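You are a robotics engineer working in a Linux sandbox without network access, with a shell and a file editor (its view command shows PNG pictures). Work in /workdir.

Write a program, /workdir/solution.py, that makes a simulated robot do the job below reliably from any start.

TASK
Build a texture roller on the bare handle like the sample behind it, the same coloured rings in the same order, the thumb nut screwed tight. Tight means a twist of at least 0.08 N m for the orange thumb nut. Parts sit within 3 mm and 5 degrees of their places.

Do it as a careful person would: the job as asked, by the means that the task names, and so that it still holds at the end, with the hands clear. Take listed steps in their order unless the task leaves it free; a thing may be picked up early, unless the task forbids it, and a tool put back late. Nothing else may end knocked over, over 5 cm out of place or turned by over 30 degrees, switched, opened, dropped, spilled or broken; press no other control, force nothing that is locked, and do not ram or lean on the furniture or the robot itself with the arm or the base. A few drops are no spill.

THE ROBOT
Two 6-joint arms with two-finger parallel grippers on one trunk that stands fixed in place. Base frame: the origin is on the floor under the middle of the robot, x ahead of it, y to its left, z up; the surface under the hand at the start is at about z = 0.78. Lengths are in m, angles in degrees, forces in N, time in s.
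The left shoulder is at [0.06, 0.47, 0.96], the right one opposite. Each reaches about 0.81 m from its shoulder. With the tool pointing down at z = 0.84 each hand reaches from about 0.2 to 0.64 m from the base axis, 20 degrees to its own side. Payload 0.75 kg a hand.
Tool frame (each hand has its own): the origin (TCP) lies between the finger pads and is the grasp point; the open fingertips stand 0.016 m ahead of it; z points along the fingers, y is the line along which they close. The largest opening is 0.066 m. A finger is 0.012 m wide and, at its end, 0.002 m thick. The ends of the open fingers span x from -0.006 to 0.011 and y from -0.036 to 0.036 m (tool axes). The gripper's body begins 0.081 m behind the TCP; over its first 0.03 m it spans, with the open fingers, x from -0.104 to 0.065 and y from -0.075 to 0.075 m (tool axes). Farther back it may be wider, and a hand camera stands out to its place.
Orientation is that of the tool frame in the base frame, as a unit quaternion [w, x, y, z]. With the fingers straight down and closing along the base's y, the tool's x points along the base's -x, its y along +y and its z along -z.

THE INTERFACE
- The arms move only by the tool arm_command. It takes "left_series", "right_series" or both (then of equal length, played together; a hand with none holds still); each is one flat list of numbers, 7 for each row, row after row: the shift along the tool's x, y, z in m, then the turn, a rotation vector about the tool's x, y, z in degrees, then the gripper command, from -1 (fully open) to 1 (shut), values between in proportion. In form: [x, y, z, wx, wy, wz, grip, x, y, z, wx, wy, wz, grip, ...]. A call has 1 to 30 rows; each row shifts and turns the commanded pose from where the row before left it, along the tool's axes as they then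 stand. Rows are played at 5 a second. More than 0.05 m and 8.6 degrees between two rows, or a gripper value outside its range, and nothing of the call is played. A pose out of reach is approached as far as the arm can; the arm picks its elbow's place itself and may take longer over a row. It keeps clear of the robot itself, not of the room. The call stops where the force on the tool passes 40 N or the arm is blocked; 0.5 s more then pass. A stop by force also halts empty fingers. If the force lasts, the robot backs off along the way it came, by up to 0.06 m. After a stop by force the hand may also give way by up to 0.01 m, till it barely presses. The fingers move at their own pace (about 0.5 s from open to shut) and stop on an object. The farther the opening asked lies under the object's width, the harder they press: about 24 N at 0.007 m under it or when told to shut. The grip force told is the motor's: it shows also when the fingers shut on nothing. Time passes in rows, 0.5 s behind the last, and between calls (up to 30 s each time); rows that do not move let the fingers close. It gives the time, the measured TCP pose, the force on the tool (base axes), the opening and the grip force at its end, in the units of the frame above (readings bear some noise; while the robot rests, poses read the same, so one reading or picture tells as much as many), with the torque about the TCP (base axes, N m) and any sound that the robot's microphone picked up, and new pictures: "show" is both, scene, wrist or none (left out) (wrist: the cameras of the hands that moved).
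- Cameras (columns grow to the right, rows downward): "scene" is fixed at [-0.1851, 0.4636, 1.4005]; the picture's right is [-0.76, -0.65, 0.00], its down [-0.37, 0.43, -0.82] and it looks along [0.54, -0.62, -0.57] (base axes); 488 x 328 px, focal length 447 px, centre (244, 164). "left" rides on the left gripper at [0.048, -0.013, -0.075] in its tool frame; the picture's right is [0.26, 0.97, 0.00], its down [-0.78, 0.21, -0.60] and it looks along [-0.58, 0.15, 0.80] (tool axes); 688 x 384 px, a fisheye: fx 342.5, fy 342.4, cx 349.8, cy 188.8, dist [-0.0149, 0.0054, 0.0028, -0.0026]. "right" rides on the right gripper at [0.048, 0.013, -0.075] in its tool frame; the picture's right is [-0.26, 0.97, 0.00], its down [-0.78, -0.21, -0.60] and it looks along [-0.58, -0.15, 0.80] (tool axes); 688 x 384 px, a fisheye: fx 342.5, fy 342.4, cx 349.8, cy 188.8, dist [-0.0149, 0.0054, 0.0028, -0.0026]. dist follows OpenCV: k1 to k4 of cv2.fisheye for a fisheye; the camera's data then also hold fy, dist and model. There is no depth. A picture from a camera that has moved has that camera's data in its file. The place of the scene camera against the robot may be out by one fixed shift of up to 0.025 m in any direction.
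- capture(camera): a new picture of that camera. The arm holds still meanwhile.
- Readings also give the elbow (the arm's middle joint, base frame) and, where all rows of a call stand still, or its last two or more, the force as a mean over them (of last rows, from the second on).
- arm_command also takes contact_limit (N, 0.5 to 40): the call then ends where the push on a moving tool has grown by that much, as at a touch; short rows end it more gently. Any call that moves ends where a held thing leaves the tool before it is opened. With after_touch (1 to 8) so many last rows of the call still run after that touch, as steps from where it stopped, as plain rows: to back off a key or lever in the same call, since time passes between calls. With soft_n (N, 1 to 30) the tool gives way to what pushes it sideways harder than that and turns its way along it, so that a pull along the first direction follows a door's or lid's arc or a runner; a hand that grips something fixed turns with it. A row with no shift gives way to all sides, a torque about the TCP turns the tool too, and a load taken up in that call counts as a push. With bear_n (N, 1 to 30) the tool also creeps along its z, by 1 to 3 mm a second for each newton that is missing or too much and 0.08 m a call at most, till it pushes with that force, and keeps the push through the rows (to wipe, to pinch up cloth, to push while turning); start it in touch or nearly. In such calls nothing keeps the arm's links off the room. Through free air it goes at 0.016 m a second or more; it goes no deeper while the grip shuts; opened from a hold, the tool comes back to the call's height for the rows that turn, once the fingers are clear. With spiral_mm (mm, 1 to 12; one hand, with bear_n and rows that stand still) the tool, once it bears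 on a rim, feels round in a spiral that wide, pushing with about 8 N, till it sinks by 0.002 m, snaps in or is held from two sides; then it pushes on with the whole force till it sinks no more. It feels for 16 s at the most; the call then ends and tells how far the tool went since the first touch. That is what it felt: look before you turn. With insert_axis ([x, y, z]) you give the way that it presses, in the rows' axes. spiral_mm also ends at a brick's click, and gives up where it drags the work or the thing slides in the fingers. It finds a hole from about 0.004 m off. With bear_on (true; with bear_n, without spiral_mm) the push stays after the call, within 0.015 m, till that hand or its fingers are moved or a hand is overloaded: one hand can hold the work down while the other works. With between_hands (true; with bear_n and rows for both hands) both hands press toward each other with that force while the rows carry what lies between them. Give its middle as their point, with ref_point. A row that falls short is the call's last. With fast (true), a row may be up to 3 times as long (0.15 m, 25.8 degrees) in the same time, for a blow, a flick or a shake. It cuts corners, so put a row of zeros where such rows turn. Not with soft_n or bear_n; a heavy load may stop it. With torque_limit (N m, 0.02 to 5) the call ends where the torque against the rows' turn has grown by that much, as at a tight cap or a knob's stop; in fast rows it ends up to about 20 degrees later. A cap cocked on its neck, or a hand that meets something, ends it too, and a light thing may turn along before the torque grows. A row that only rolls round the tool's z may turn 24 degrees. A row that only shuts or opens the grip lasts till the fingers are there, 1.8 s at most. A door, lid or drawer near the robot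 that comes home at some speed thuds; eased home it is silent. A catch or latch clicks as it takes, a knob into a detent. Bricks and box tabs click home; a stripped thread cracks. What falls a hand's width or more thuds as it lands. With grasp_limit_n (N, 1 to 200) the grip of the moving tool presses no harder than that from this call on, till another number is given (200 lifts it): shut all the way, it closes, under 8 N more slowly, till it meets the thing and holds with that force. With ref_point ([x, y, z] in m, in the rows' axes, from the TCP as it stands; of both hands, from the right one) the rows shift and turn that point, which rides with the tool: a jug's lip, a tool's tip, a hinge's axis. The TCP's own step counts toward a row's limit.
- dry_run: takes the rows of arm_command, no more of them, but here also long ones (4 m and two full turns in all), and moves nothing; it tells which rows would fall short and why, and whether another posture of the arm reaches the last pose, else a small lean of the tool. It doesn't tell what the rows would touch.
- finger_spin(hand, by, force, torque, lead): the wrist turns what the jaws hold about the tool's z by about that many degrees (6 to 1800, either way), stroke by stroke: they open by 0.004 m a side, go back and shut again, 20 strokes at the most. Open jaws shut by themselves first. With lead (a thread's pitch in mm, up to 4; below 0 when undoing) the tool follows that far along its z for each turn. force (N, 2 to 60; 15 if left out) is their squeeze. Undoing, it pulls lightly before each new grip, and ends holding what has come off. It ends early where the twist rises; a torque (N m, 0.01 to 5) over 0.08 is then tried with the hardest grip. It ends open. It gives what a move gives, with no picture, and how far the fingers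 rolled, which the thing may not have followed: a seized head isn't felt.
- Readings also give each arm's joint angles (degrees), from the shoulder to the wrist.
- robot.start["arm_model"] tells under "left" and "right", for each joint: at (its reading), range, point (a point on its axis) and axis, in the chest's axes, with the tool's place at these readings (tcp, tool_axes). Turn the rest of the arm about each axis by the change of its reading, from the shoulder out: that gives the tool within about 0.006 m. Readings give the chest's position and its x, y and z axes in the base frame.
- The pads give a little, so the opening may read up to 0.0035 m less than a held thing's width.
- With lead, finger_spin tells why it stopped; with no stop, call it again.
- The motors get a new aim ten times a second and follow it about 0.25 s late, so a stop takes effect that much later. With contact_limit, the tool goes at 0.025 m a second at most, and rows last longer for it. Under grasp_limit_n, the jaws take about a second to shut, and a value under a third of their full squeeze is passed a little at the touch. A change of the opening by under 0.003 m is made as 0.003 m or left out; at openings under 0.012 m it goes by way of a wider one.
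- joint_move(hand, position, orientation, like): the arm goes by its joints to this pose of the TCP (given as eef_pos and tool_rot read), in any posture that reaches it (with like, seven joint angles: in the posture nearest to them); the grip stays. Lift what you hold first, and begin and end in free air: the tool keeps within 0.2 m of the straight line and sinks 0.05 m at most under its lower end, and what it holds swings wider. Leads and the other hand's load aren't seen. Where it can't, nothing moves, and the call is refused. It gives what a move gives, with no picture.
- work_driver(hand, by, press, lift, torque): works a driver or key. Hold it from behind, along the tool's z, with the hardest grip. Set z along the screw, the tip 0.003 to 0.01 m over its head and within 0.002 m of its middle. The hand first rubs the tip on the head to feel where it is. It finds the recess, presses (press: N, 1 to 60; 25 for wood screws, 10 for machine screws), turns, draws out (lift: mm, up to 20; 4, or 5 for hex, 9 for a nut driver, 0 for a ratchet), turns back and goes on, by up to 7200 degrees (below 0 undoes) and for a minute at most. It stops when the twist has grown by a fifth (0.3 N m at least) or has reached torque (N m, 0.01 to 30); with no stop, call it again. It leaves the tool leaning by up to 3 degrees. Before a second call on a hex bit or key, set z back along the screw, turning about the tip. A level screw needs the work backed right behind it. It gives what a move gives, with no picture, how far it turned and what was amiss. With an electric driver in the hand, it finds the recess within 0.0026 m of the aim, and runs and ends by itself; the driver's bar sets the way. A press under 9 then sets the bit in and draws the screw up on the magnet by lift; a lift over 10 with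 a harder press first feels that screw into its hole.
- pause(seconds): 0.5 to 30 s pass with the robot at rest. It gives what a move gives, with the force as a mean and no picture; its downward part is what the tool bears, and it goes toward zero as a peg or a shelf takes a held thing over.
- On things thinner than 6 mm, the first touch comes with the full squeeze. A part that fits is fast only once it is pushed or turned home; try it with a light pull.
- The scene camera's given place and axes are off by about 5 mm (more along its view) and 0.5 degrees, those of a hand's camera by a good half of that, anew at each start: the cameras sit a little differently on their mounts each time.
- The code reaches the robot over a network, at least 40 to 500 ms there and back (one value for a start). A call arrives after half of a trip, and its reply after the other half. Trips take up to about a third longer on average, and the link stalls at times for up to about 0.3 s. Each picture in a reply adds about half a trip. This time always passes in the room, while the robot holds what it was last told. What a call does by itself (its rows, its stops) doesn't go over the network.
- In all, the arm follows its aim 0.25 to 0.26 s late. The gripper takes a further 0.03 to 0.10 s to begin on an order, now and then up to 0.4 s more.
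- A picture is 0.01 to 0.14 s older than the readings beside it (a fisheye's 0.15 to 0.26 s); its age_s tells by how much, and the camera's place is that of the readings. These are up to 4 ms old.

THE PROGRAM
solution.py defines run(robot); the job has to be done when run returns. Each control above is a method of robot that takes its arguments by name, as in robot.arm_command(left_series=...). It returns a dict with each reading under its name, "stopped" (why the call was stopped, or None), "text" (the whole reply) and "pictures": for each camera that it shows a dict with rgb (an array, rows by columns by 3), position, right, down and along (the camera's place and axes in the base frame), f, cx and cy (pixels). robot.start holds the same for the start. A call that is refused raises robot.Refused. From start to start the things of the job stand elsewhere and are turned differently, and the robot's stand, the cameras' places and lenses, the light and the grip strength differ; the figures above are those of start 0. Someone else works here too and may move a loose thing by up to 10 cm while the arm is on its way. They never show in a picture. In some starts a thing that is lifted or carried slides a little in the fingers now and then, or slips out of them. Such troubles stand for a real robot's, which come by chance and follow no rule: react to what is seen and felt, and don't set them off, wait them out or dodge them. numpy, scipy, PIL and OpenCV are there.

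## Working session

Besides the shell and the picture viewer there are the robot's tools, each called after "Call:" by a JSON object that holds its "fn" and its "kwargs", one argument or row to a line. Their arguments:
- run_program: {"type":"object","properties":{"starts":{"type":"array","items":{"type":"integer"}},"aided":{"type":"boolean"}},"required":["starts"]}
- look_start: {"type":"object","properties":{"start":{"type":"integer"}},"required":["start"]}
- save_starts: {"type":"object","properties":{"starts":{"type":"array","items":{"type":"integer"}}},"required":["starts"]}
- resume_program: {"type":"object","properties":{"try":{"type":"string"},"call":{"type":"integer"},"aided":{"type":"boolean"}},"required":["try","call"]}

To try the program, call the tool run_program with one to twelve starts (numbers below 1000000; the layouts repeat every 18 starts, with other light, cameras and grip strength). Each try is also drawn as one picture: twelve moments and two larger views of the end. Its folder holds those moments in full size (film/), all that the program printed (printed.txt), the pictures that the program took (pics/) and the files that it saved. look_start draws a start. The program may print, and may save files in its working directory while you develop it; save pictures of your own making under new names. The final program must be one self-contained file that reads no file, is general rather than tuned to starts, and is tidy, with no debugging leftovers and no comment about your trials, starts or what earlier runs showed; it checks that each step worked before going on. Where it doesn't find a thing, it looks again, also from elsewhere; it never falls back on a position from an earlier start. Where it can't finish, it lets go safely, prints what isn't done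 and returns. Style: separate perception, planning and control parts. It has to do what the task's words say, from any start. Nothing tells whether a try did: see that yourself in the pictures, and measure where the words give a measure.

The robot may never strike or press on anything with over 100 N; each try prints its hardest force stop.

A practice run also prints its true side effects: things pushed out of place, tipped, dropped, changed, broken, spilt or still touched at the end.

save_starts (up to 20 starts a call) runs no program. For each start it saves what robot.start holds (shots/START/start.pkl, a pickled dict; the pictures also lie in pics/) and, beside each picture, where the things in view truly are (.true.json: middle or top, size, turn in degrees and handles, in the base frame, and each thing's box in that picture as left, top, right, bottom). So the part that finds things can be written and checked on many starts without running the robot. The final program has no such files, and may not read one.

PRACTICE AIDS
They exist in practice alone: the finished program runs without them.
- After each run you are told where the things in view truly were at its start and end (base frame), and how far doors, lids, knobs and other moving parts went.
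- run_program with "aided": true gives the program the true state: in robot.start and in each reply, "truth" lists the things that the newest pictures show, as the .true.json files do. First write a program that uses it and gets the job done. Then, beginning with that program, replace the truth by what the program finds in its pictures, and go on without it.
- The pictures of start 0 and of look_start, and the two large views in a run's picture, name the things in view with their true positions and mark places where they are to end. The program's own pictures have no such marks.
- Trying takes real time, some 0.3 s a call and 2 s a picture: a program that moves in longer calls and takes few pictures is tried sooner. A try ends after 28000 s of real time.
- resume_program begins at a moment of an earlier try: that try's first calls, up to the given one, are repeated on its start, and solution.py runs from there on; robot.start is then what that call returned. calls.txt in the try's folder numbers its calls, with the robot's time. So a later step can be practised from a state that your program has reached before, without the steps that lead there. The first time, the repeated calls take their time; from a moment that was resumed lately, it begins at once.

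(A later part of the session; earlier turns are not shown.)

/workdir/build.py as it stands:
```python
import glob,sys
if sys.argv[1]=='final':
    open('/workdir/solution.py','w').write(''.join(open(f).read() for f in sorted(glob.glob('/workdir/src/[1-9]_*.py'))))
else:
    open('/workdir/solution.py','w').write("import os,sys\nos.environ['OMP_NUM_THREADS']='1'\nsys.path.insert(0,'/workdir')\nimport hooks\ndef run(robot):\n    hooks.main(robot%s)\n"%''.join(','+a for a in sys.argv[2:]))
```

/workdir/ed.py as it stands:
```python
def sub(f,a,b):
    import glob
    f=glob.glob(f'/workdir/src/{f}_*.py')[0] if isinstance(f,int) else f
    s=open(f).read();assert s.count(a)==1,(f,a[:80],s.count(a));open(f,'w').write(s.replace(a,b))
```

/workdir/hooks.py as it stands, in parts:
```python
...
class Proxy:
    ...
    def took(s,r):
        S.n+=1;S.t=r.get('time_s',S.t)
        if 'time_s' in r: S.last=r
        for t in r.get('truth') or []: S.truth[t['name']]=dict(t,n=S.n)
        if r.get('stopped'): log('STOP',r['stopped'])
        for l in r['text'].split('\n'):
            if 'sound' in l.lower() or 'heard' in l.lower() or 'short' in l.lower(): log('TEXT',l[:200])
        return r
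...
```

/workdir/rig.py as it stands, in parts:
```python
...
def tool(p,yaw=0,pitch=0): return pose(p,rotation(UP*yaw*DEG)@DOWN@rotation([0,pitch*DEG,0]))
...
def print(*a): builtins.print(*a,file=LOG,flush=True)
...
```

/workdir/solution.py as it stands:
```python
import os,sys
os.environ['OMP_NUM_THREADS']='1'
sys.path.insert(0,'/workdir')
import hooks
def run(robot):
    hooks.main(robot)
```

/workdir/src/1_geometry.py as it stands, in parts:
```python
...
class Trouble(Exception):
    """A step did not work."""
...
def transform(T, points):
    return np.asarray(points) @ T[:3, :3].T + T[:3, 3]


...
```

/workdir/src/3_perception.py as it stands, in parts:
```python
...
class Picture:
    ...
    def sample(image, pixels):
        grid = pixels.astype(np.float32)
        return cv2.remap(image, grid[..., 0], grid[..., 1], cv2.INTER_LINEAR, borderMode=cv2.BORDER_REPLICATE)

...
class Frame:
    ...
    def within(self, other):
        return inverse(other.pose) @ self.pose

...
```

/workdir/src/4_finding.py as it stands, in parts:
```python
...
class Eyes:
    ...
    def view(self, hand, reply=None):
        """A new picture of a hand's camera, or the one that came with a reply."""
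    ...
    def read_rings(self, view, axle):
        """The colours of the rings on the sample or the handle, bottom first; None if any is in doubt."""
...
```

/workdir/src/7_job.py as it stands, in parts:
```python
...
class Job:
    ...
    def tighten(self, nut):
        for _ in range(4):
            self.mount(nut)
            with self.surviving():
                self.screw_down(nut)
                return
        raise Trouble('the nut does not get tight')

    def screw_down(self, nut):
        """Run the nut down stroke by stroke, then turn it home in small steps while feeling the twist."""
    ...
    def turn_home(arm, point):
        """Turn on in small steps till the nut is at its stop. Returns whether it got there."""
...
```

```bash
cd /workdir && python - <<'E'
from ed import sub
sub(7,"""            self.tighten(self.eyes.parts['nut'])
            self.to_do.pop(0)
""","""            twist = self.tighten(self.eyes.parts['nut'])
            print(f'The roller is built ({", ".join(self.order)}); the nut took a twist of {twist:.2f} N m.')
""")
sub(7,"""                self.screw_down(nut)
                return
""","""                return self.screw_down(nut)
""")
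sub(7,'''        """Run the nut down stroke by stroke, then turn it home in small steps while feeling the twist."""
''','''        """Run the nut down stroke by stroke, then turn it home in small steps. Returns the twist that it took."""
''')
sub(7,"""                elif self.turn_home(arm, point):
                    break
""","""                elif self.turn_home(arm, point):
                    twist = arm.tool.twist
                    break
""")
sub(7,"""            raise Trouble('the nut has jammed above its seat')
""","""            raise Trouble('the nut has jammed above its seat')
        return twist
""")
sub(4,'''    def read_rings(self, view, axle):
        """The colours of the rings on the sample or the handle, bottom first; None if any is in doubt."""
        eye = view.camera.within(axle)[:3, 3]
''','''    def read_rings(self, view):
        """The colours of the sample's rings, bottom first; None if any is in doubt."""
        eye = view.camera.within(self.sample)[:3, 3]
''')
sub(4,"world = transform(axle.pose, np.array(wall) * MM)","world = transform(self.sample.pose, np.array(wall) * MM)")
sub(7,"eyes.read_rings(view, eyes.sample)","eyes.read_rings(view)")
E
python build.py final; awk 'length>120' solution.py | wc -l; python -c "import solution"; sed -n '/^class Job/,/# Getting about/p' solution.py; cp solution.py final_v4.py
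```

```text
0
class Job:
    SEARCH_SPOTS = np.array([(0, 170, 0), (-30, -20, 0), (-20, -290, 0), (70, -150, 0), (-90, -170, 0)]) * MM

    def __init__(self, robot):
        self.robot = robot
        self.eyes = Eyes(robot)
        self.routes = Routes(self.eyes)
        self.arms = {hand: Arm(robot, self.eyes, hand) for hand in HANDS}
        self.order = None
        self.to_do = ['read the sample', 'put on the core', 'put on the rings', 'put on the disc',
                      'put on the washer', 'put on the nut', 'tighten the nut']

    def run(self):
        try:
            self.survey()
            self.to_do.pop(0)
            for names in (['core'], self.order, ['disc'], ['washer'], ['nut']):
                for name in names:
                    self.mount(self.eyes.parts[name])
                self.to_do.pop(0)
            twist = self.tighten(self.eyes.parts['nut'])
            print(f'The roller is built ({", ".join(self.order)}); the nut took a twist of {twist:.2f} N m.')
        except Trouble as trouble:
            print(f'Giving up, as {trouble}. Not done: {", ".join(self.to_do)}.')
        self.withdraw()

    # Getting about
```

Call:
{"fn": "run_program", "kwargs": {
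  "starts": [212,213,214,215,216,217,218,219,220,221,222,223]
}}

```text
start 212: the program ran to its end; ended at 782 s after 477 calls; force stops 0; side effects: none; picture: runs/031_start212/film.png
truly, at the start (base frame, m): square core middle [0.524, 0.003, 0.822], turned -127.0 degrees; blue texture ring middle [0.518, 0.253, 0.795], turned -90.0 degrees; yellow texture ring middle [0.596, 0.173, 0.795], turned -90.0 degrees; red texture ring middle [0.44, 0.253, 0.795], turned -90.0 degrees; green texture ring middle [0.44, 0.173, 0.795], turned -90.0 degrees; black texture ring middle [0.596, 0.253, 0.795], turned -90.0 degrees; white end disc middle [0.568, -0.207, 0.799], turned -90.0 degrees; steel washer middle [0.473, -0.143, 0.798], turned -90.0 degrees; orange thumb nut middle [0.484, -0.244, 0.796], turned -126.0 degrees; bare roller handle middle [0.468, -0.003, 0.84], turned -90.0 degrees; roller board middle [0.518, 0.025, 0.79], turned -90.0 degrees; sample roller middle [0.596, 0.001, 0.842], turned -90.0 degrees; purple texture ring middle [0.518, 0.173, 0.795], turned -90.0 degrees
truly, at the end (base frame, m): blue texture ring middle [0.465, 0.065, 0.818], turned 151.0 degrees; yellow texture ring middle [0.465, 0.065, 0.83], turned 151.0 degrees; red texture ring middle [0.465, 0.066, 0.842], turned 151.0 degrees; green texture ring middle [0.465, 0.066, 0.854], turned 152.0 degrees; black texture ring middle [0.465, 0.066, 0.866], turned 154.0 degrees; white end disc middle [0.465, 0.066, 0.875], turned 165.0 degrees; orange thumb nut middle [0.466, 0.066, 0.888], turned 113.0 degrees; purple texture ring middle [0.517, 0.173, 0.795], turned -91.0 degrees
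The roller is built (blue, yellow, red, green, black); the nut took a twist of 0.42 N m.

start 213: the program ran to its end; ended at 921 s after 550 calls; force stops 0; side effects: none; picture: runs/031_start213/film.png
truly, at the start (base frame, m): square core middle [0.552, -0.083, 0.822], turned 142.0 degrees; blue texture ring middle [0.468, 0.303, 0.795], turned -90.0 degrees; yellow texture ring middle [0.546, 0.223, 0.795], turned -90.0 degrees; red texture ring middle [0.39, 0.303, 0.795], turned -90.0 degrees; green texture ring middle [0.39, 0.223, 0.795], turned -90.0 degrees; black texture ring middle [0.546, 0.303, 0.795], turned -90.0 degrees; white end disc middle [0.518, -0.157, 0.799], turned -90.0 degrees; steel washer middle [0.423, -0.093, 0.798], turned -90.0 degrees; orange thumb nut middle [0.423, -0.157, 0.796], turned -90.0 degrees; bare roller handle middle [0.418, 0.047, 0.84], turned -90.0 degrees; purple texture ring middle [0.468, 0.223, 0.795], turned -90.0 degrees; roller board middle [0.468, 0.075, 0.79], turned -90.0 degrees; sample roller middle [0.546, 0.051, 0.842], turned -90.0 degrees; black marker middle [0.653, -0.198, 0.788], turned -137.0 degrees
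truly, at the end (base frame, m): blue texture ring middle [0.418, 0.114, 0.818], turned -136.0 degrees; yellow texture ring middle [0.418, 0.114, 0.83], turned -136.0 degrees; red texture ring middle [0.418, 0.114, 0.842], turned -136.0 degrees; green texture ring middle [0.418, 0.114, 0.854], turned -137.0 degrees; black texture ring middle [0.418, 0.114, 0.866], turned -137.0 degrees; white end disc middle [0.418, 0.115, 0.875], turned -150.0 degrees; orange thumb nut middle [0.418, 0.115, 0.888], turned -137.0 degrees; purple texture ring middle [0.468, 0.223, 0.795], turned -90.0 degrees; bare roller handle middle [0.418, 0.047, 0.84], turned -90.0 degrees; roller board middle [0.468, 0.075, 0.79], turned -90.0 degrees; sample roller middle [0.546, 0.051, 0.842], turned -90.0 degrees
The roller is built (blue, yellow, red, green, black); the nut took a twist of 0.26 N m.

start 214: the program ran to its end; ended at 755 s after 462 calls; force stops 0; side effects: none; picture: runs/031_start214/film.png
truly, at the start (base frame, m): square core middle [0.253, -0.143, 0.822], turned 116.0 degrees; blue texture ring middle [0.368, 0.303, 0.795], turned -90.0 degrees; yellow texture ring middle [0.446, 0.223, 0.795], turned -90.0 degrees; red texture ring middle [0.29, 0.303, 0.795], turned -90.0 degrees; green texture ring middle [0.29, 0.223, 0.795], turned -90.0 degrees; black texture ring middle [0.446, 0.303, 0.795], turned -90.0 degrees; white end disc middle [0.418, -0.157, 0.799], turned -90.0 degrees; steel washer middle [0.323, -0.093, 0.798], turned -90.0 degrees; orange thumb nut middle [0.394, -0.221, 0.787], turned -51.0 degrees; sample roller middle [0.446, 0.051, 0.842], turned -90.0 degrees; bare roller handle middle [0.318, 0.047, 0.84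], turned -90.0 degrees; roller board middle [0.368, 0.075, 0.79], turned -90.0 degrees; purple texture ring middle [0.368, 0.223, 0.795], turned -90.0 degrees; black marker middle [0.553, -0.198, 0.788], turned -137.0 degrees; ochre paint tube cap middle [0.613, -0.14, 0.799], turned 118.0 degrees; white paper scrap middle [0.604, -0.096, 0.78], its own corners [[0.57, -0.092, 0.78], [0.578, -0.156, 0.78], [0.633, -0.08, 0.78], [0.633, -0.053, 0.78]], 100% lying open
truly, at the end (base frame, m): blue texture ring middle [0.317, 0.116, 0.818], turned -153.0 degrees; yellow texture ring middle [0.318, 0.116, 0.83], turned -153.0 degrees; red texture ring middle [0.318, 0.116, 0.842], turned -153.0 degrees; green texture ring middle [0.318, 0.116, 0.854], turned -153.0 degrees; black texture ring middle [0.318, 0.116, 0.866], turned -153.0 degrees; white end disc middle [0.318, 0.116, 0.875], turned 100.0 degrees; orange thumb nut middle [0.318, 0.116, 0.888], turned 127.0 degrees; purple texture ring middle [0.368, 0.223, 0.795], turned -90.0 degrees; sample roller middle [0.445, 0.051, 0.842], turned -90.0 degrees; black marker middle [0.553, -0.198, 0.788], turned -137.0 degrees; roller board middle [0.368, 0.075, 0.79], turned -90.0 degrees; bare roller handle middle [0.318, 0.048, 0.84], turned -90.0 degrees; sponge middle [0.64, 0.285, 0.796]
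The roller is built (blue, yellow, red, green, black); the nut took a twist of 0.28 N m.

start 215: the program ran to its end; ended at 688 s after 427 calls; force stops 0; side effects: none; picture: runs/031_start215/film.png
truly, at the start (base frame, m): square core middle [0.487, -0.005, 0.822], turned -91.0 degrees; blue texture ring middle [0.468, 0.203, 0.795], turned -90.0 degrees; yellow texture ring middle [0.546, 0.123, 0.795], turned -90.0 degrees; red texture ring middle [0.39, 0.203, 0.795], turned -90.0 degrees; green texture ring middle [0.39, 0.123, 0.795], turned -90.0 degrees; black texture ring middle [0.546, 0.203, 0.795], turned -90.0 degrees; white end disc middle [0.518, -0.257, 0.799], turned -90.0 degrees; steel washer middle [0.423, -0.193, 0.798], turned -90.0 degrees; orange thumb nut middle [0.496, -0.345, 0.787], turned -7.0 degrees; bare roller handle middle [0.418, -0.053, 0.84], turned -90.0 degrees; purple texture ring middle [0.468, 0.123, 0.795], turned -90.0 degrees; roller board middle [0.468, -0.025, 0.79], turned -90.0 degrees; sample roller middle [0.546, -0.049, 0.842], turned -90.0 degrees
truly, at the end (base frame, m): blue texture ring middle [0.415, 0.016, 0.818], turned -135.0 degrees; yellow texture ring middle [0.415, 0.016, 0.83], turned -45.0 degrees; red texture ring middle [0.415, 0.016, 0.842], turned -134.0 degrees; green texture ring middle [0.415, 0.016, 0.854], turned -134.0 degrees; black texture ring middle [0.415, 0.016, 0.866], turned -134.0 degrees; white end disc middle [0.416, 0.016, 0.875], turned -42.0 degrees; orange thumb nut middle [0.416, 0.016, 0.888], turned -24.0 degrees; purple texture ring middle [0.467, 0.123, 0.795], turned -91.0 degrees; bare roller handle middle [0.415, -0.051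, 0.84], turned -91.0 degrees; black marker middle [0.653, -0.298, 0.788], turned -137.0 degrees
truly, parts that move: punch button slides from 0 (shut) to 4 (open) mm: -0 at the start, -0 to -0 on the way, -0 at the end
The roller is built (blue, yellow, red, green, black); the nut took a twist of 0.36 N m.

start 216: the program ran to its end; ended at 663 s after 477 calls; force stops 0; side effects: none; picture: runs/031_start216/film.png
truly, at the start (base frame, m): square core middle [0.266, -0.146, 0.822], turned -45.0 degrees; blue texture ring middle [0.368, 0.203, 0.795], turned -90.0 degrees; yellow texture ring middle [0.446, 0.123, 0.795], turned -90.0 degrees; red texture ring middle [0.29, 0.203, 0.795], turned -90.0 degrees; green texture ring middle [0.29, 0.123, 0.795], turned -90.0 degrees; black texture ring middle [0.446, 0.203, 0.795], turned -90.0 degrees; white end disc middle [0.418, -0.257, 0.799], turned -90.0 degrees; steel washer middle [0.323, -0.193, 0.798], turned -90.0 degrees; orange thumb nut middle [0.349, -0.396, 0.787], turned -26.0 degrees; sample roller middle [0.446, -0.049, 0.842], turned -90.0 degrees; bare roller handle middle [0.318, -0.053, 0.84], turned -90.0 degrees; roller board middle [0.368, -0.025, 0.79], turned -90.0 degrees; purple texture ring middle [0.368, 0.123, 0.795], turned -90.0 degrees; black ink pad lid middle [0.593, -0.124, 0.794], turned -138.0 degrees; black ink pad middle [0.593, -0.124, 0.787], turned -138.0 degrees; sponge middle [0.64, 0.185, 0.796]
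truly, at the end (base frame, m): blue texture ring middle [0.317, 0.016, 0.818], turned -137.0 degrees; yellow texture ring middle [0.317, 0.015, 0.83], turned -138.0 degrees; red texture ring middle [0.317, 0.016, 0.842], turned -48.0 degrees; green texture ring middle [0.317, 0.015, 0.854], turned -138.0 degrees; black texture ring middle [0.317, 0.015, 0.866], turned -138.0 degrees; white end disc middle [0.317, 0.015, 0.875], turned -62.0 degrees; orange thumb nut middle [0.317, 0.015, 0.888], turned 17.0 degrees; purple texture ring middle [0.367, 0.123, 0.795], turned -90.0 degrees; black marker middle [0.553, -0.298, 0.788], turned -137.0 degrees; bare roller handle middle [0.316, -0.052, 0.84], turned -91.0 degrees; ochre paint tube cap middle [0.613, -0.24, 0.799], turned 118.0 degrees; roller board middle [0.366, -0.025, 0.79], turned -90.0 degrees; white paper scrap middle [0.604, -0.196, 0.78], its own corners [[0.57, -0.191, 0.78], [0.578, -0.256, 0.78], [0.633, -0.18, 0.78], [0.633, -0.153, 0.78]], 100% lying open; sample roller middle [0.444, -0.05, 0.842], turned -90.0 degrees
The roller is built (blue, yellow, red, green, black); the nut took a twist of 0.37 N m.

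start 217: the program ran to its end; ended at 848 s after 515 calls; force stops 0; side effects: none; picture: runs/031_start217/film.png
truly, at the start (base frame, m): square core middle [0.371, -0.285, 0.813], turned -157.0 degrees; blue texture ring middle [0.418, 0.303, 0.795], turned -90.0 degrees; yellow texture ring middle [0.496, 0.223, 0.795], turned -90.0 degrees; red texture ring middle [0.34, 0.303, 0.795], turned -90.0 degrees; green texture ring middle [0.34, 0.223, 0.795], turned -90.0 degrees; black texture ring middle [0.496, 0.303, 0.795], turned -90.0 degrees; white end disc middle [0.468, -0.157, 0.799], turned -90.0 degrees; steel washer middle [0.373, -0.093, 0.798], turned -90.0 degrees; orange thumb nut middle [0.378, -0.191, 0.796], turned 69.0 degrees; bare roller handle middle [0.368, 0.047, 0.84], turned -90.0 degrees; sample roller middle [0.496, 0.051, 0.842], turned -90.0 degrees; roller board middle [0.418, 0.075, 0.79], turned -90.0 degrees; purple texture ring middle [0.418, 0.223, 0.795], turned -90.0 degrees; black ink pad lid middle [0.643, -0.024, 0.794], turned -138.0 degrees; black ink pad middle [0.643, -0.024, 0.787], turned -138.0 degrees; white paper scrap middle [0.654, -0.096, 0.78], its own corners [[0.62, -0.091, 0.78], [0.628, -0.156, 0.78], [0.683, -0.08, 0.78], [0.683, -0.053, 0.78]], 100% lying open
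truly, at the end (base frame, m): blue texture ring middle [0.368, 0.116, 0.818], turned -136.0 degrees; yellow texture ring middle [0.368, 0.116, 0.83], turned -136.0 degrees; red texture ring middle [0.368, 0.115, 0.842], turned -136.0 degrees; green texture ring middle [0.368, 0.115, 0.854], turned -136.0 degrees; black texture ring middle [0.368, 0.115, 0.866], turned -136.0 degrees; white end disc middle [0.368, 0.115, 0.875], turned -151.0 degrees; orange thumb nut middle [0.368, 0.115, 0.888], turned -34.0 degrees; purple texture ring middle [0.418, 0.223, 0.795], turned -90.0 degrees; sample roller middle [0.495, 0.051, 0.842], turned -90.0 degrees; bare roller handle middle [0.367, 0.047, 0.84], turned -90.0 degrees; roller board middle [0.417, 0.075, 0.79], turned -90.0 degrees; black marker middle [0.603, -0.198, 0.788], turned -137.0 degrees
Trying again, as the nut is no longer where it was.
The roller is built (blue, yellow, red, green, black); the nut took a twist of 0.26 N m.

start 218: the program ran to its end; ended at 785 s after 475 calls; force stops 0; side effects: none; picture: runs/031_start218/film.png
truly, at the start (base frame, m): square core middle [0.315, -0.041, 0.822], turned 31.0 degrees; blue texture ring middle [0.418, 0.203, 0.795], turned -90.0 degrees; yellow texture ring middle [0.496, 0.123, 0.795], turned -90.0 degrees; red texture ring middle [0.34, 0.203, 0.795], turned -90.0 degrees; green texture ring middle [0.34, 0.123, 0.795], turned -90.0 degrees; black texture ring middle [0.496, 0.203, 0.795], turned -90.0 degrees; white end disc middle [0.468, -0.257, 0.799], turned -90.0 degrees; steel washer middle [0.373, -0.193, 0.798], turned -90.0 degrees; orange thumb nut middle [0.393, -0.274, 0.796], turned -80.0 degrees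; purple texture ring middle [0.418, 0.123, 0.795], turned -90.0 degrees; bare roller handle middle [0.368, -0.053, 0.84], turned -90.0 degrees; sample roller middle [0.496, -0.049, 0.842], turned -90.0 degrees; roller board middle [0.418, -0.025, 0.79], turned -90.0 degrees; black marker middle [0.603, -0.298, 0.788], turned -137.0 degrees; black ink pad lid middle [0.643, -0.124, 0.794], turned -138.0 degrees; ochre paint tube cap middle [0.663, -0.24, 0.799], turned 118.0 degrees
truly, at the end (base frame, m): blue texture ring middle [0.368, 0.015, 0.818], turned 128.0 degrees; yellow texture ring middle [0.368, 0.015, 0.83], turned -142.0 degrees; red texture ring middle [0.368, 0.015, 0.842], turned -52.0 degrees; green texture ring middle [0.368, 0.015, 0.854], turned -142.0 degrees; black texture ring middle [0.368, 0.015, 0.866], turned -142.0 degrees; white end disc middle [0.368, 0.015, 0.875], turned -61.0 degrees; orange thumb nut middle [0.367, 0.015, 0.888], turned -24.0 degrees; purple texture ring middle [0.418, 0.122, 0.795], turned -90.0 degrees; black marker middle [0.603, -0.298, 0.788], turned -137.0 degrees; bare roller handle middle [0.367, -0.053, 0.84], turned -91.0 degrees; roller board middle [0.417, -0.026, 0.79], turned -90.0 degrees
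The roller is built (blue, yellow, red, green, black); the nut took a twist of 0.32 N m.

start 219: the program ran to its end; ended at 655 s after 415 calls; force stops 0; side effects: none; picture: runs/031_start219/film.png
truly, at the start (base frame, m): square core middle [0.26, -0.03, 0.822], turned 41.0 degrees; blue texture ring middle [0.368, 0.153, 0.795], turned -90.0 degrees; yellow texture ring middle [0.446, 0.073, 0.795], turned -90.0 degrees; red texture ring middle [0.29, 0.153, 0.795], turned -90.0 degrees; green texture ring middle [0.29, 0.073, 0.795], turned -90.0 degrees; black texture ring middle [0.446, 0.153, 0.795], turned -90.0 degrees; white end disc middle [0.418, -0.307, 0.799], turned -90.0 degrees; steel washer middle [0.323, -0.243, 0.798], turned -90.0 degrees; orange thumb nut middle [0.387, -0.379, 0.787], turned 165.0 degrees; sample roller middle [0.446, -0.099, 0.842], turned -90.0 degrees; purple texture ring middle [0.368, 0.073, 0.795], turned -90.0 degrees; bare roller handle middle [0.318, -0.103, 0.84], turned -90.0 degrees; roller board middle [0.368, -0.075, 0.79], turned -90.0 degrees; black marker middle [0.553, -0.348, 0.788], turned -137.0 degrees; black ink pad lid middle [0.593, -0.174, 0.794], turned -138.0 degrees; ochre paint tube cap middle [0.613, -0.29, 0.799], turned 118.0 degrees
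truly, at the end (base frame, m): square core middle [0.317, -0.036, 0.84], turned 59.0 degrees; blue texture ring middle [0.317, -0.036, 0.818], turned -31.0 degrees; yellow texture ring middle [0.317, -0.036, 0.83], turned 59.0 degrees; red texture ring middle [0.317, -0.036, 0.842], turned 59.0 degrees; green texture ring middle [0.317, -0.036, 0.854], turned -31.0 degrees; black texture ring middle [0.317, -0.036, 0.866], turned -121.0 degrees; white end disc middle [0.317, -0.035, 0.875], turned -60.0 degrees; orange thumb nut middle [0.317, -0.035, 0.888], turned -150.0 degrees; black marker middle [0.553, -0.348, 0.788], turned -137.0 degrees; bare roller handle middle [0.317, -0.103, 0.84], turned -90.0 degrees; purple texture ring middle [0.368, 0.073, 0.795], turned -90.0 degrees; roller board middle [0.367, -0.075, 0.79], turned -90.0 degrees; ochre paint tube cap middle [0.613, -0.29, 0.799], turned 118.0 degrees; sample roller middle [0.445, -0.099, 0.842], turned -90.0 degrees; white paper scrap middle [0.604, -0.246, 0.78], its own corners [[0.57, -0.241, 0.78], [0.578, -0.306, 0.78], [0.633, -0.23, 0.78], [0.633, -0.203, 0.78]], 100% lying open; black ink pad lid middle [0.593, -0.174, 0.794], turned -138.0 degrees
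The roller is built (blue, yellow, red, green, black); the nut took a twist of 0.27 N m.

start 220: the program ran to its end; ended at 1076 s after 563 calls; force stops 0; side effects: none; picture: runs/031_start220/film.png
truly, at the start (base frame, m): square core middle [0.419, -0.22, 0.813], turned -89.0 degrees; blue texture ring middle [0.518, 0.303, 0.795], turned -90.0 degrees; yellow texture ring middle [0.596, 0.223, 0.795], turned -90.0 degrees; red texture ring middle [0.44, 0.303, 0.795], turned -90.0 degrees; green texture ring middle [0.44, 0.223, 0.795], turned -90.0 degrees; black texture ring middle [0.596, 0.303, 0.795], turned -90.0 degrees; white end disc middle [0.568, -0.157, 0.799], turned -90.0 degrees; steel washer middle [0.473, -0.093, 0.798], turned -90.0 degrees; orange thumb nut middle [0.485, -0.267, 0.787], turned -38.0 degrees; bare roller handle middle [0.468, 0.047, 0.84], turned -90.0 degrees; roller board middle [0.518, 0.075, 0.79], turned -90.0 degrees; sample roller middle [0.596, 0.051, 0.842], turned -90.0 degrees; black marker middle [0.703, -0.198, 0.788], turned -137.0 degrees; purple texture ring middle [0.518, 0.223, 0.795], turned -90.0 degrees
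truly, at the end (base frame, m): blue texture ring middle [0.467, 0.114, 0.818], turned -139.0 degrees; yellow texture ring middle [0.467, 0.114, 0.83], turned 41.0 degrees; red texture ring middle [0.466, 0.114, 0.842], turned -138.0 degrees; green texture ring middle [0.466, 0.114, 0.854], turned -138.0 degrees; black texture ring middle [0.467, 0.114, 0.866], turned -48.0 degrees; white end disc middle [0.466, 0.114, 0.875], turned -144.0 degrees; orange thumb nut middle [0.466, 0.114, 0.888], turned -100.0 degrees; purple texture ring middle [0.517, 0.221, 0.795], turned -91.0 degrees; bare roller handle middle [0.465, 0.046, 0.84], turned -91.0 degrees; roller board middle [0.516, 0.073, 0.79], turned -91.0 degrees
The roller is built (blue, yellow, red, green, black); the nut took a twist of 0.32 N m.

start 221: the program ran to its end; ended at 772 s after 496 calls; force stops 0; side effects: none; picture: runs/031_start221/film.png
truly, at the start (base frame, m): square core middle [0.555, -0.304, 0.813], turned -44.0 degrees; blue texture ring middle [0.518, 0.253, 0.795], turned -90.0 degrees; yellow texture ring middle [0.596, 0.173, 0.795], turned -90.0 degrees; red texture ring middle [0.44, 0.253, 0.795], turned -90.0 degrees; green texture ring middle [0.44, 0.173, 0.795], turned -90.0 degrees; black texture ring middle [0.596, 0.253, 0.795], turned -90.0 degrees; white end disc middle [0.568, -0.207, 0.799], turned -90.0 degrees; steel washer middle [0.473, -0.143, 0.798], turned -90.0 degrees; orange thumb nut middle [0.424, -0.33, 0.787], turned -137.0 degrees; bare roller handle middle [0.468, -0.003, 0.84], turned -90.0 degrees; roller board middle [0.518, 0.025, 0.79], turned -90.0 degrees; purple texture ring middle [0.518, 0.173, 0.795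], turned -90.0 degrees; sample roller middle [0.596, 0.001, 0.842], turned -90.0 degrees
truly, at the end (base frame, m): blue texture ring middle [0.467, 0.064, 0.818], turned -123.0 degrees; yellow texture ring middle [0.467, 0.064, 0.83], turned -123.0 degrees; red texture ring middle [0.467, 0.064, 0.842], turned -33.0 degrees; green texture ring middle [0.467, 0.064, 0.854], turned -123.0 degrees; black texture ring middle [0.467, 0.064, 0.866], turned -123.0 degrees; white end disc middle [0.467, 0.064, 0.875], turned -168.0 degrees; orange thumb nut middle [0.467, 0.064, 0.888], turned 118.0 degrees; purple texture ring middle [0.517, 0.172, 0.795], turned -90.0 degrees
The roller is built (blue, yellow, red, green, black); the nut took a twist of 0.32 N m.

start 222: the program ran to its end; ended at 667 s after 431 calls; force stops 0; side effects: none; picture: runs/031_start222/film.png
truly, at the start (base frame, m): square core middle [0.342, -0.246, 0.822], turned -39.0 degrees; blue texture ring middle [0.368, 0.203, 0.795], turned -90.0 degrees; yellow texture ring middle [0.446, 0.123, 0.795], turned -90.0 degrees; red texture ring middle [0.29, 0.203, 0.795], turned -90.0 degrees; green texture ring middle [0.29, 0.123, 0.795], turned -90.0 degrees; black texture ring middle [0.446, 0.203, 0.795], turned -90.0 degrees; white end disc middle [0.418, -0.257, 0.799], turned -90.0 degrees; steel washer middle [0.323, -0.193, 0.798], turned -90.0 degrees; orange thumb nut middle [0.375, -0.324, 0.787], turned -23.0 degrees; sample roller middle [0.446, -0.049, 0.842], turned -90.0 degrees; bare roller handle middle [0.318, -0.053, 0.84], turned -90.0 degrees; roller board middle [0.368, -0.025, 0.79], turned -90.0 degrees; purple texture ring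 middle [0.368, 0.123, 0.795], turned -90.0 degrees; black marker middle [0.553, -0.298, 0.788], turned -137.0 degrees; black ink pad lid middle [0.593, -0.124, 0.794], turned -138.0 degrees; black ink pad middle [0.593, -0.124, 0.787], turned -138.0 degrees
truly, at the end (base frame, m): blue texture ring middle [0.318, 0.015, 0.818], turned -122.0 degrees; yellow texture ring middle [0.318, 0.014, 0.83], turned -122.0 degrees; red texture ring middle [0.319, 0.014, 0.842], turned -32.0 degrees; green texture ring middle [0.319, 0.014, 0.854], turned -122.0 degrees; black texture ring middle [0.319, 0.014, 0.866], turned -122.0 degrees; white end disc middle [0.318, 0.014, 0.875], turned -102.0 degrees; orange thumb nut middle [0.318, 0.014, 0.888], turned -54.0 degrees; purple texture ring middle [0.368, 0.122, 0.795], turned -90.0 degrees; black marker middle [0.553, -0.298, 0.788], turned -137.0 degrees; bare roller handle middle [0.317, -0.053, 0.84], turned -90.0 degrees; ochre paint tube cap middle [0.613, -0.24, 0.799], turned 118.0 degrees; roller board middle [0.367, -0.026, 0.79], turned -90.0 degrees; white paper scrap middle [0.604, -0.196, 0.78], its own corners [[0.57, -0.192, 0.78], [0.578, -0.256, 0.78], [0.633, -0.18, 0.78], [0.633, -0.153, 0.78]], 100% lying open
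Trying again, as the blue is no longer where it was.
The roller is built (blue, yellow, red, green, black); the nut took a twist of 0.25 N m.

start 223: the program ran to its end; ended at 850 s after 538 calls; force stops 0; side effects: none; picture: runs/031_start223/film.png
truly, at the start (base frame, m): square core middle [0.363, -0.2, 0.822], turned 52.0 degrees; blue texture ring middle [0.468, 0.253, 0.795], turned -90.0 degrees; yellow texture ring middle [0.546, 0.173, 0.795], turned -90.0 degrees; red texture ring middle [0.39, 0.253, 0.795], turned -90.0 degrees; green texture ring middle [0.39, 0.173, 0.795], turned -90.0 degrees; black texture ring middle [0.546, 0.253, 0.795], turned -90.0 degrees; white end disc middle [0.518, -0.207, 0.799], turned -90.0 degrees; steel washer middle [0.423, -0.143, 0.798], turned -90.0 degrees; orange thumb nut middle [0.546, -0.275, 0.787], turned 27.0 degrees; bare roller handle middle [0.418, -0.003, 0.84], turned -90.0 degrees; purple texture ring middle [0.468, 0.173, 0.795], turned -90.0 degrees; roller board middle [0.468, 0.025, 0.79], turned -90.0 degrees; sample roller middle [0.546, 0.001, 0.842], turned -90.0 degrees; black marker middle [0.653, -0.248, 0.788], turned -137.0 degrees; ochre paint tube cap middle [0.713, -0.19, 0.799], turned 118.0 degrees; white paper scrap middle [0.704, -0.146, 0.78], its own corners [[0.67, -0.141, 0.78], [0.678, -0.206, 0.78], [0.733, -0.13, 0.78], [0.733, -0.103, 0.78]], 100% lying open
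truly, at the end (base frame, m): blue texture ring middle [0.417, 0.063, 0.818], turned 179.0 degrees; yellow texture ring middle [0.416, 0.063, 0.83], turned 179.0 degrees; red texture ring middle [0.416, 0.063, 0.842], turned 179.0 degrees; green texture ring middle [0.416, 0.063, 0.854], turned 179.0 degrees; black texture ring middle [0.416, 0.063, 0.866], turned 179.0 degrees; white end disc middle [0.416, 0.063, 0.875], turned 179.0 degrees; orange thumb nut middle [0.417, 0.064, 0.888], turned -19.0 degrees; purple texture ring middle [0.467, 0.171, 0.795], turned -90.0 degrees
Trying again, as the nut has not gone over the axle.
The roller is built (blue, yellow, red, green, black); the nut took a twist of 0.27 N m.
```

```bash
cd /workdir && cat > ends.py <<'E'
import sys,glob,cv2,numpy as np
ims=[]
for d in sorted(glob.glob('runs/%s_*'%sys.argv[1])):
    im=cv2.imread(sorted(glob.glob(d+'/film/*.png'))[-1]);h,w=im.shape[:2]
    im=cv2.resize(im[int(h*.03):int(h*.66),int(w*.15):int(w*.75)],(400,282),interpolation=cv2.INTER_CUBIC)
    cv2.putText(im,d.split('start')[-1],(4,18),0,.6,(255,255,255),2);ims.append(im)
while len(ims)%4: ims.append(ims[0]*0)
cv2.imwrite('v/ends.jpg',np.vstack([np.hstack(ims[i:i+4]) for i in range(0,len(ims),4)]),[1,88])
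E
python ends.py 031
```

```text
(no output)
```

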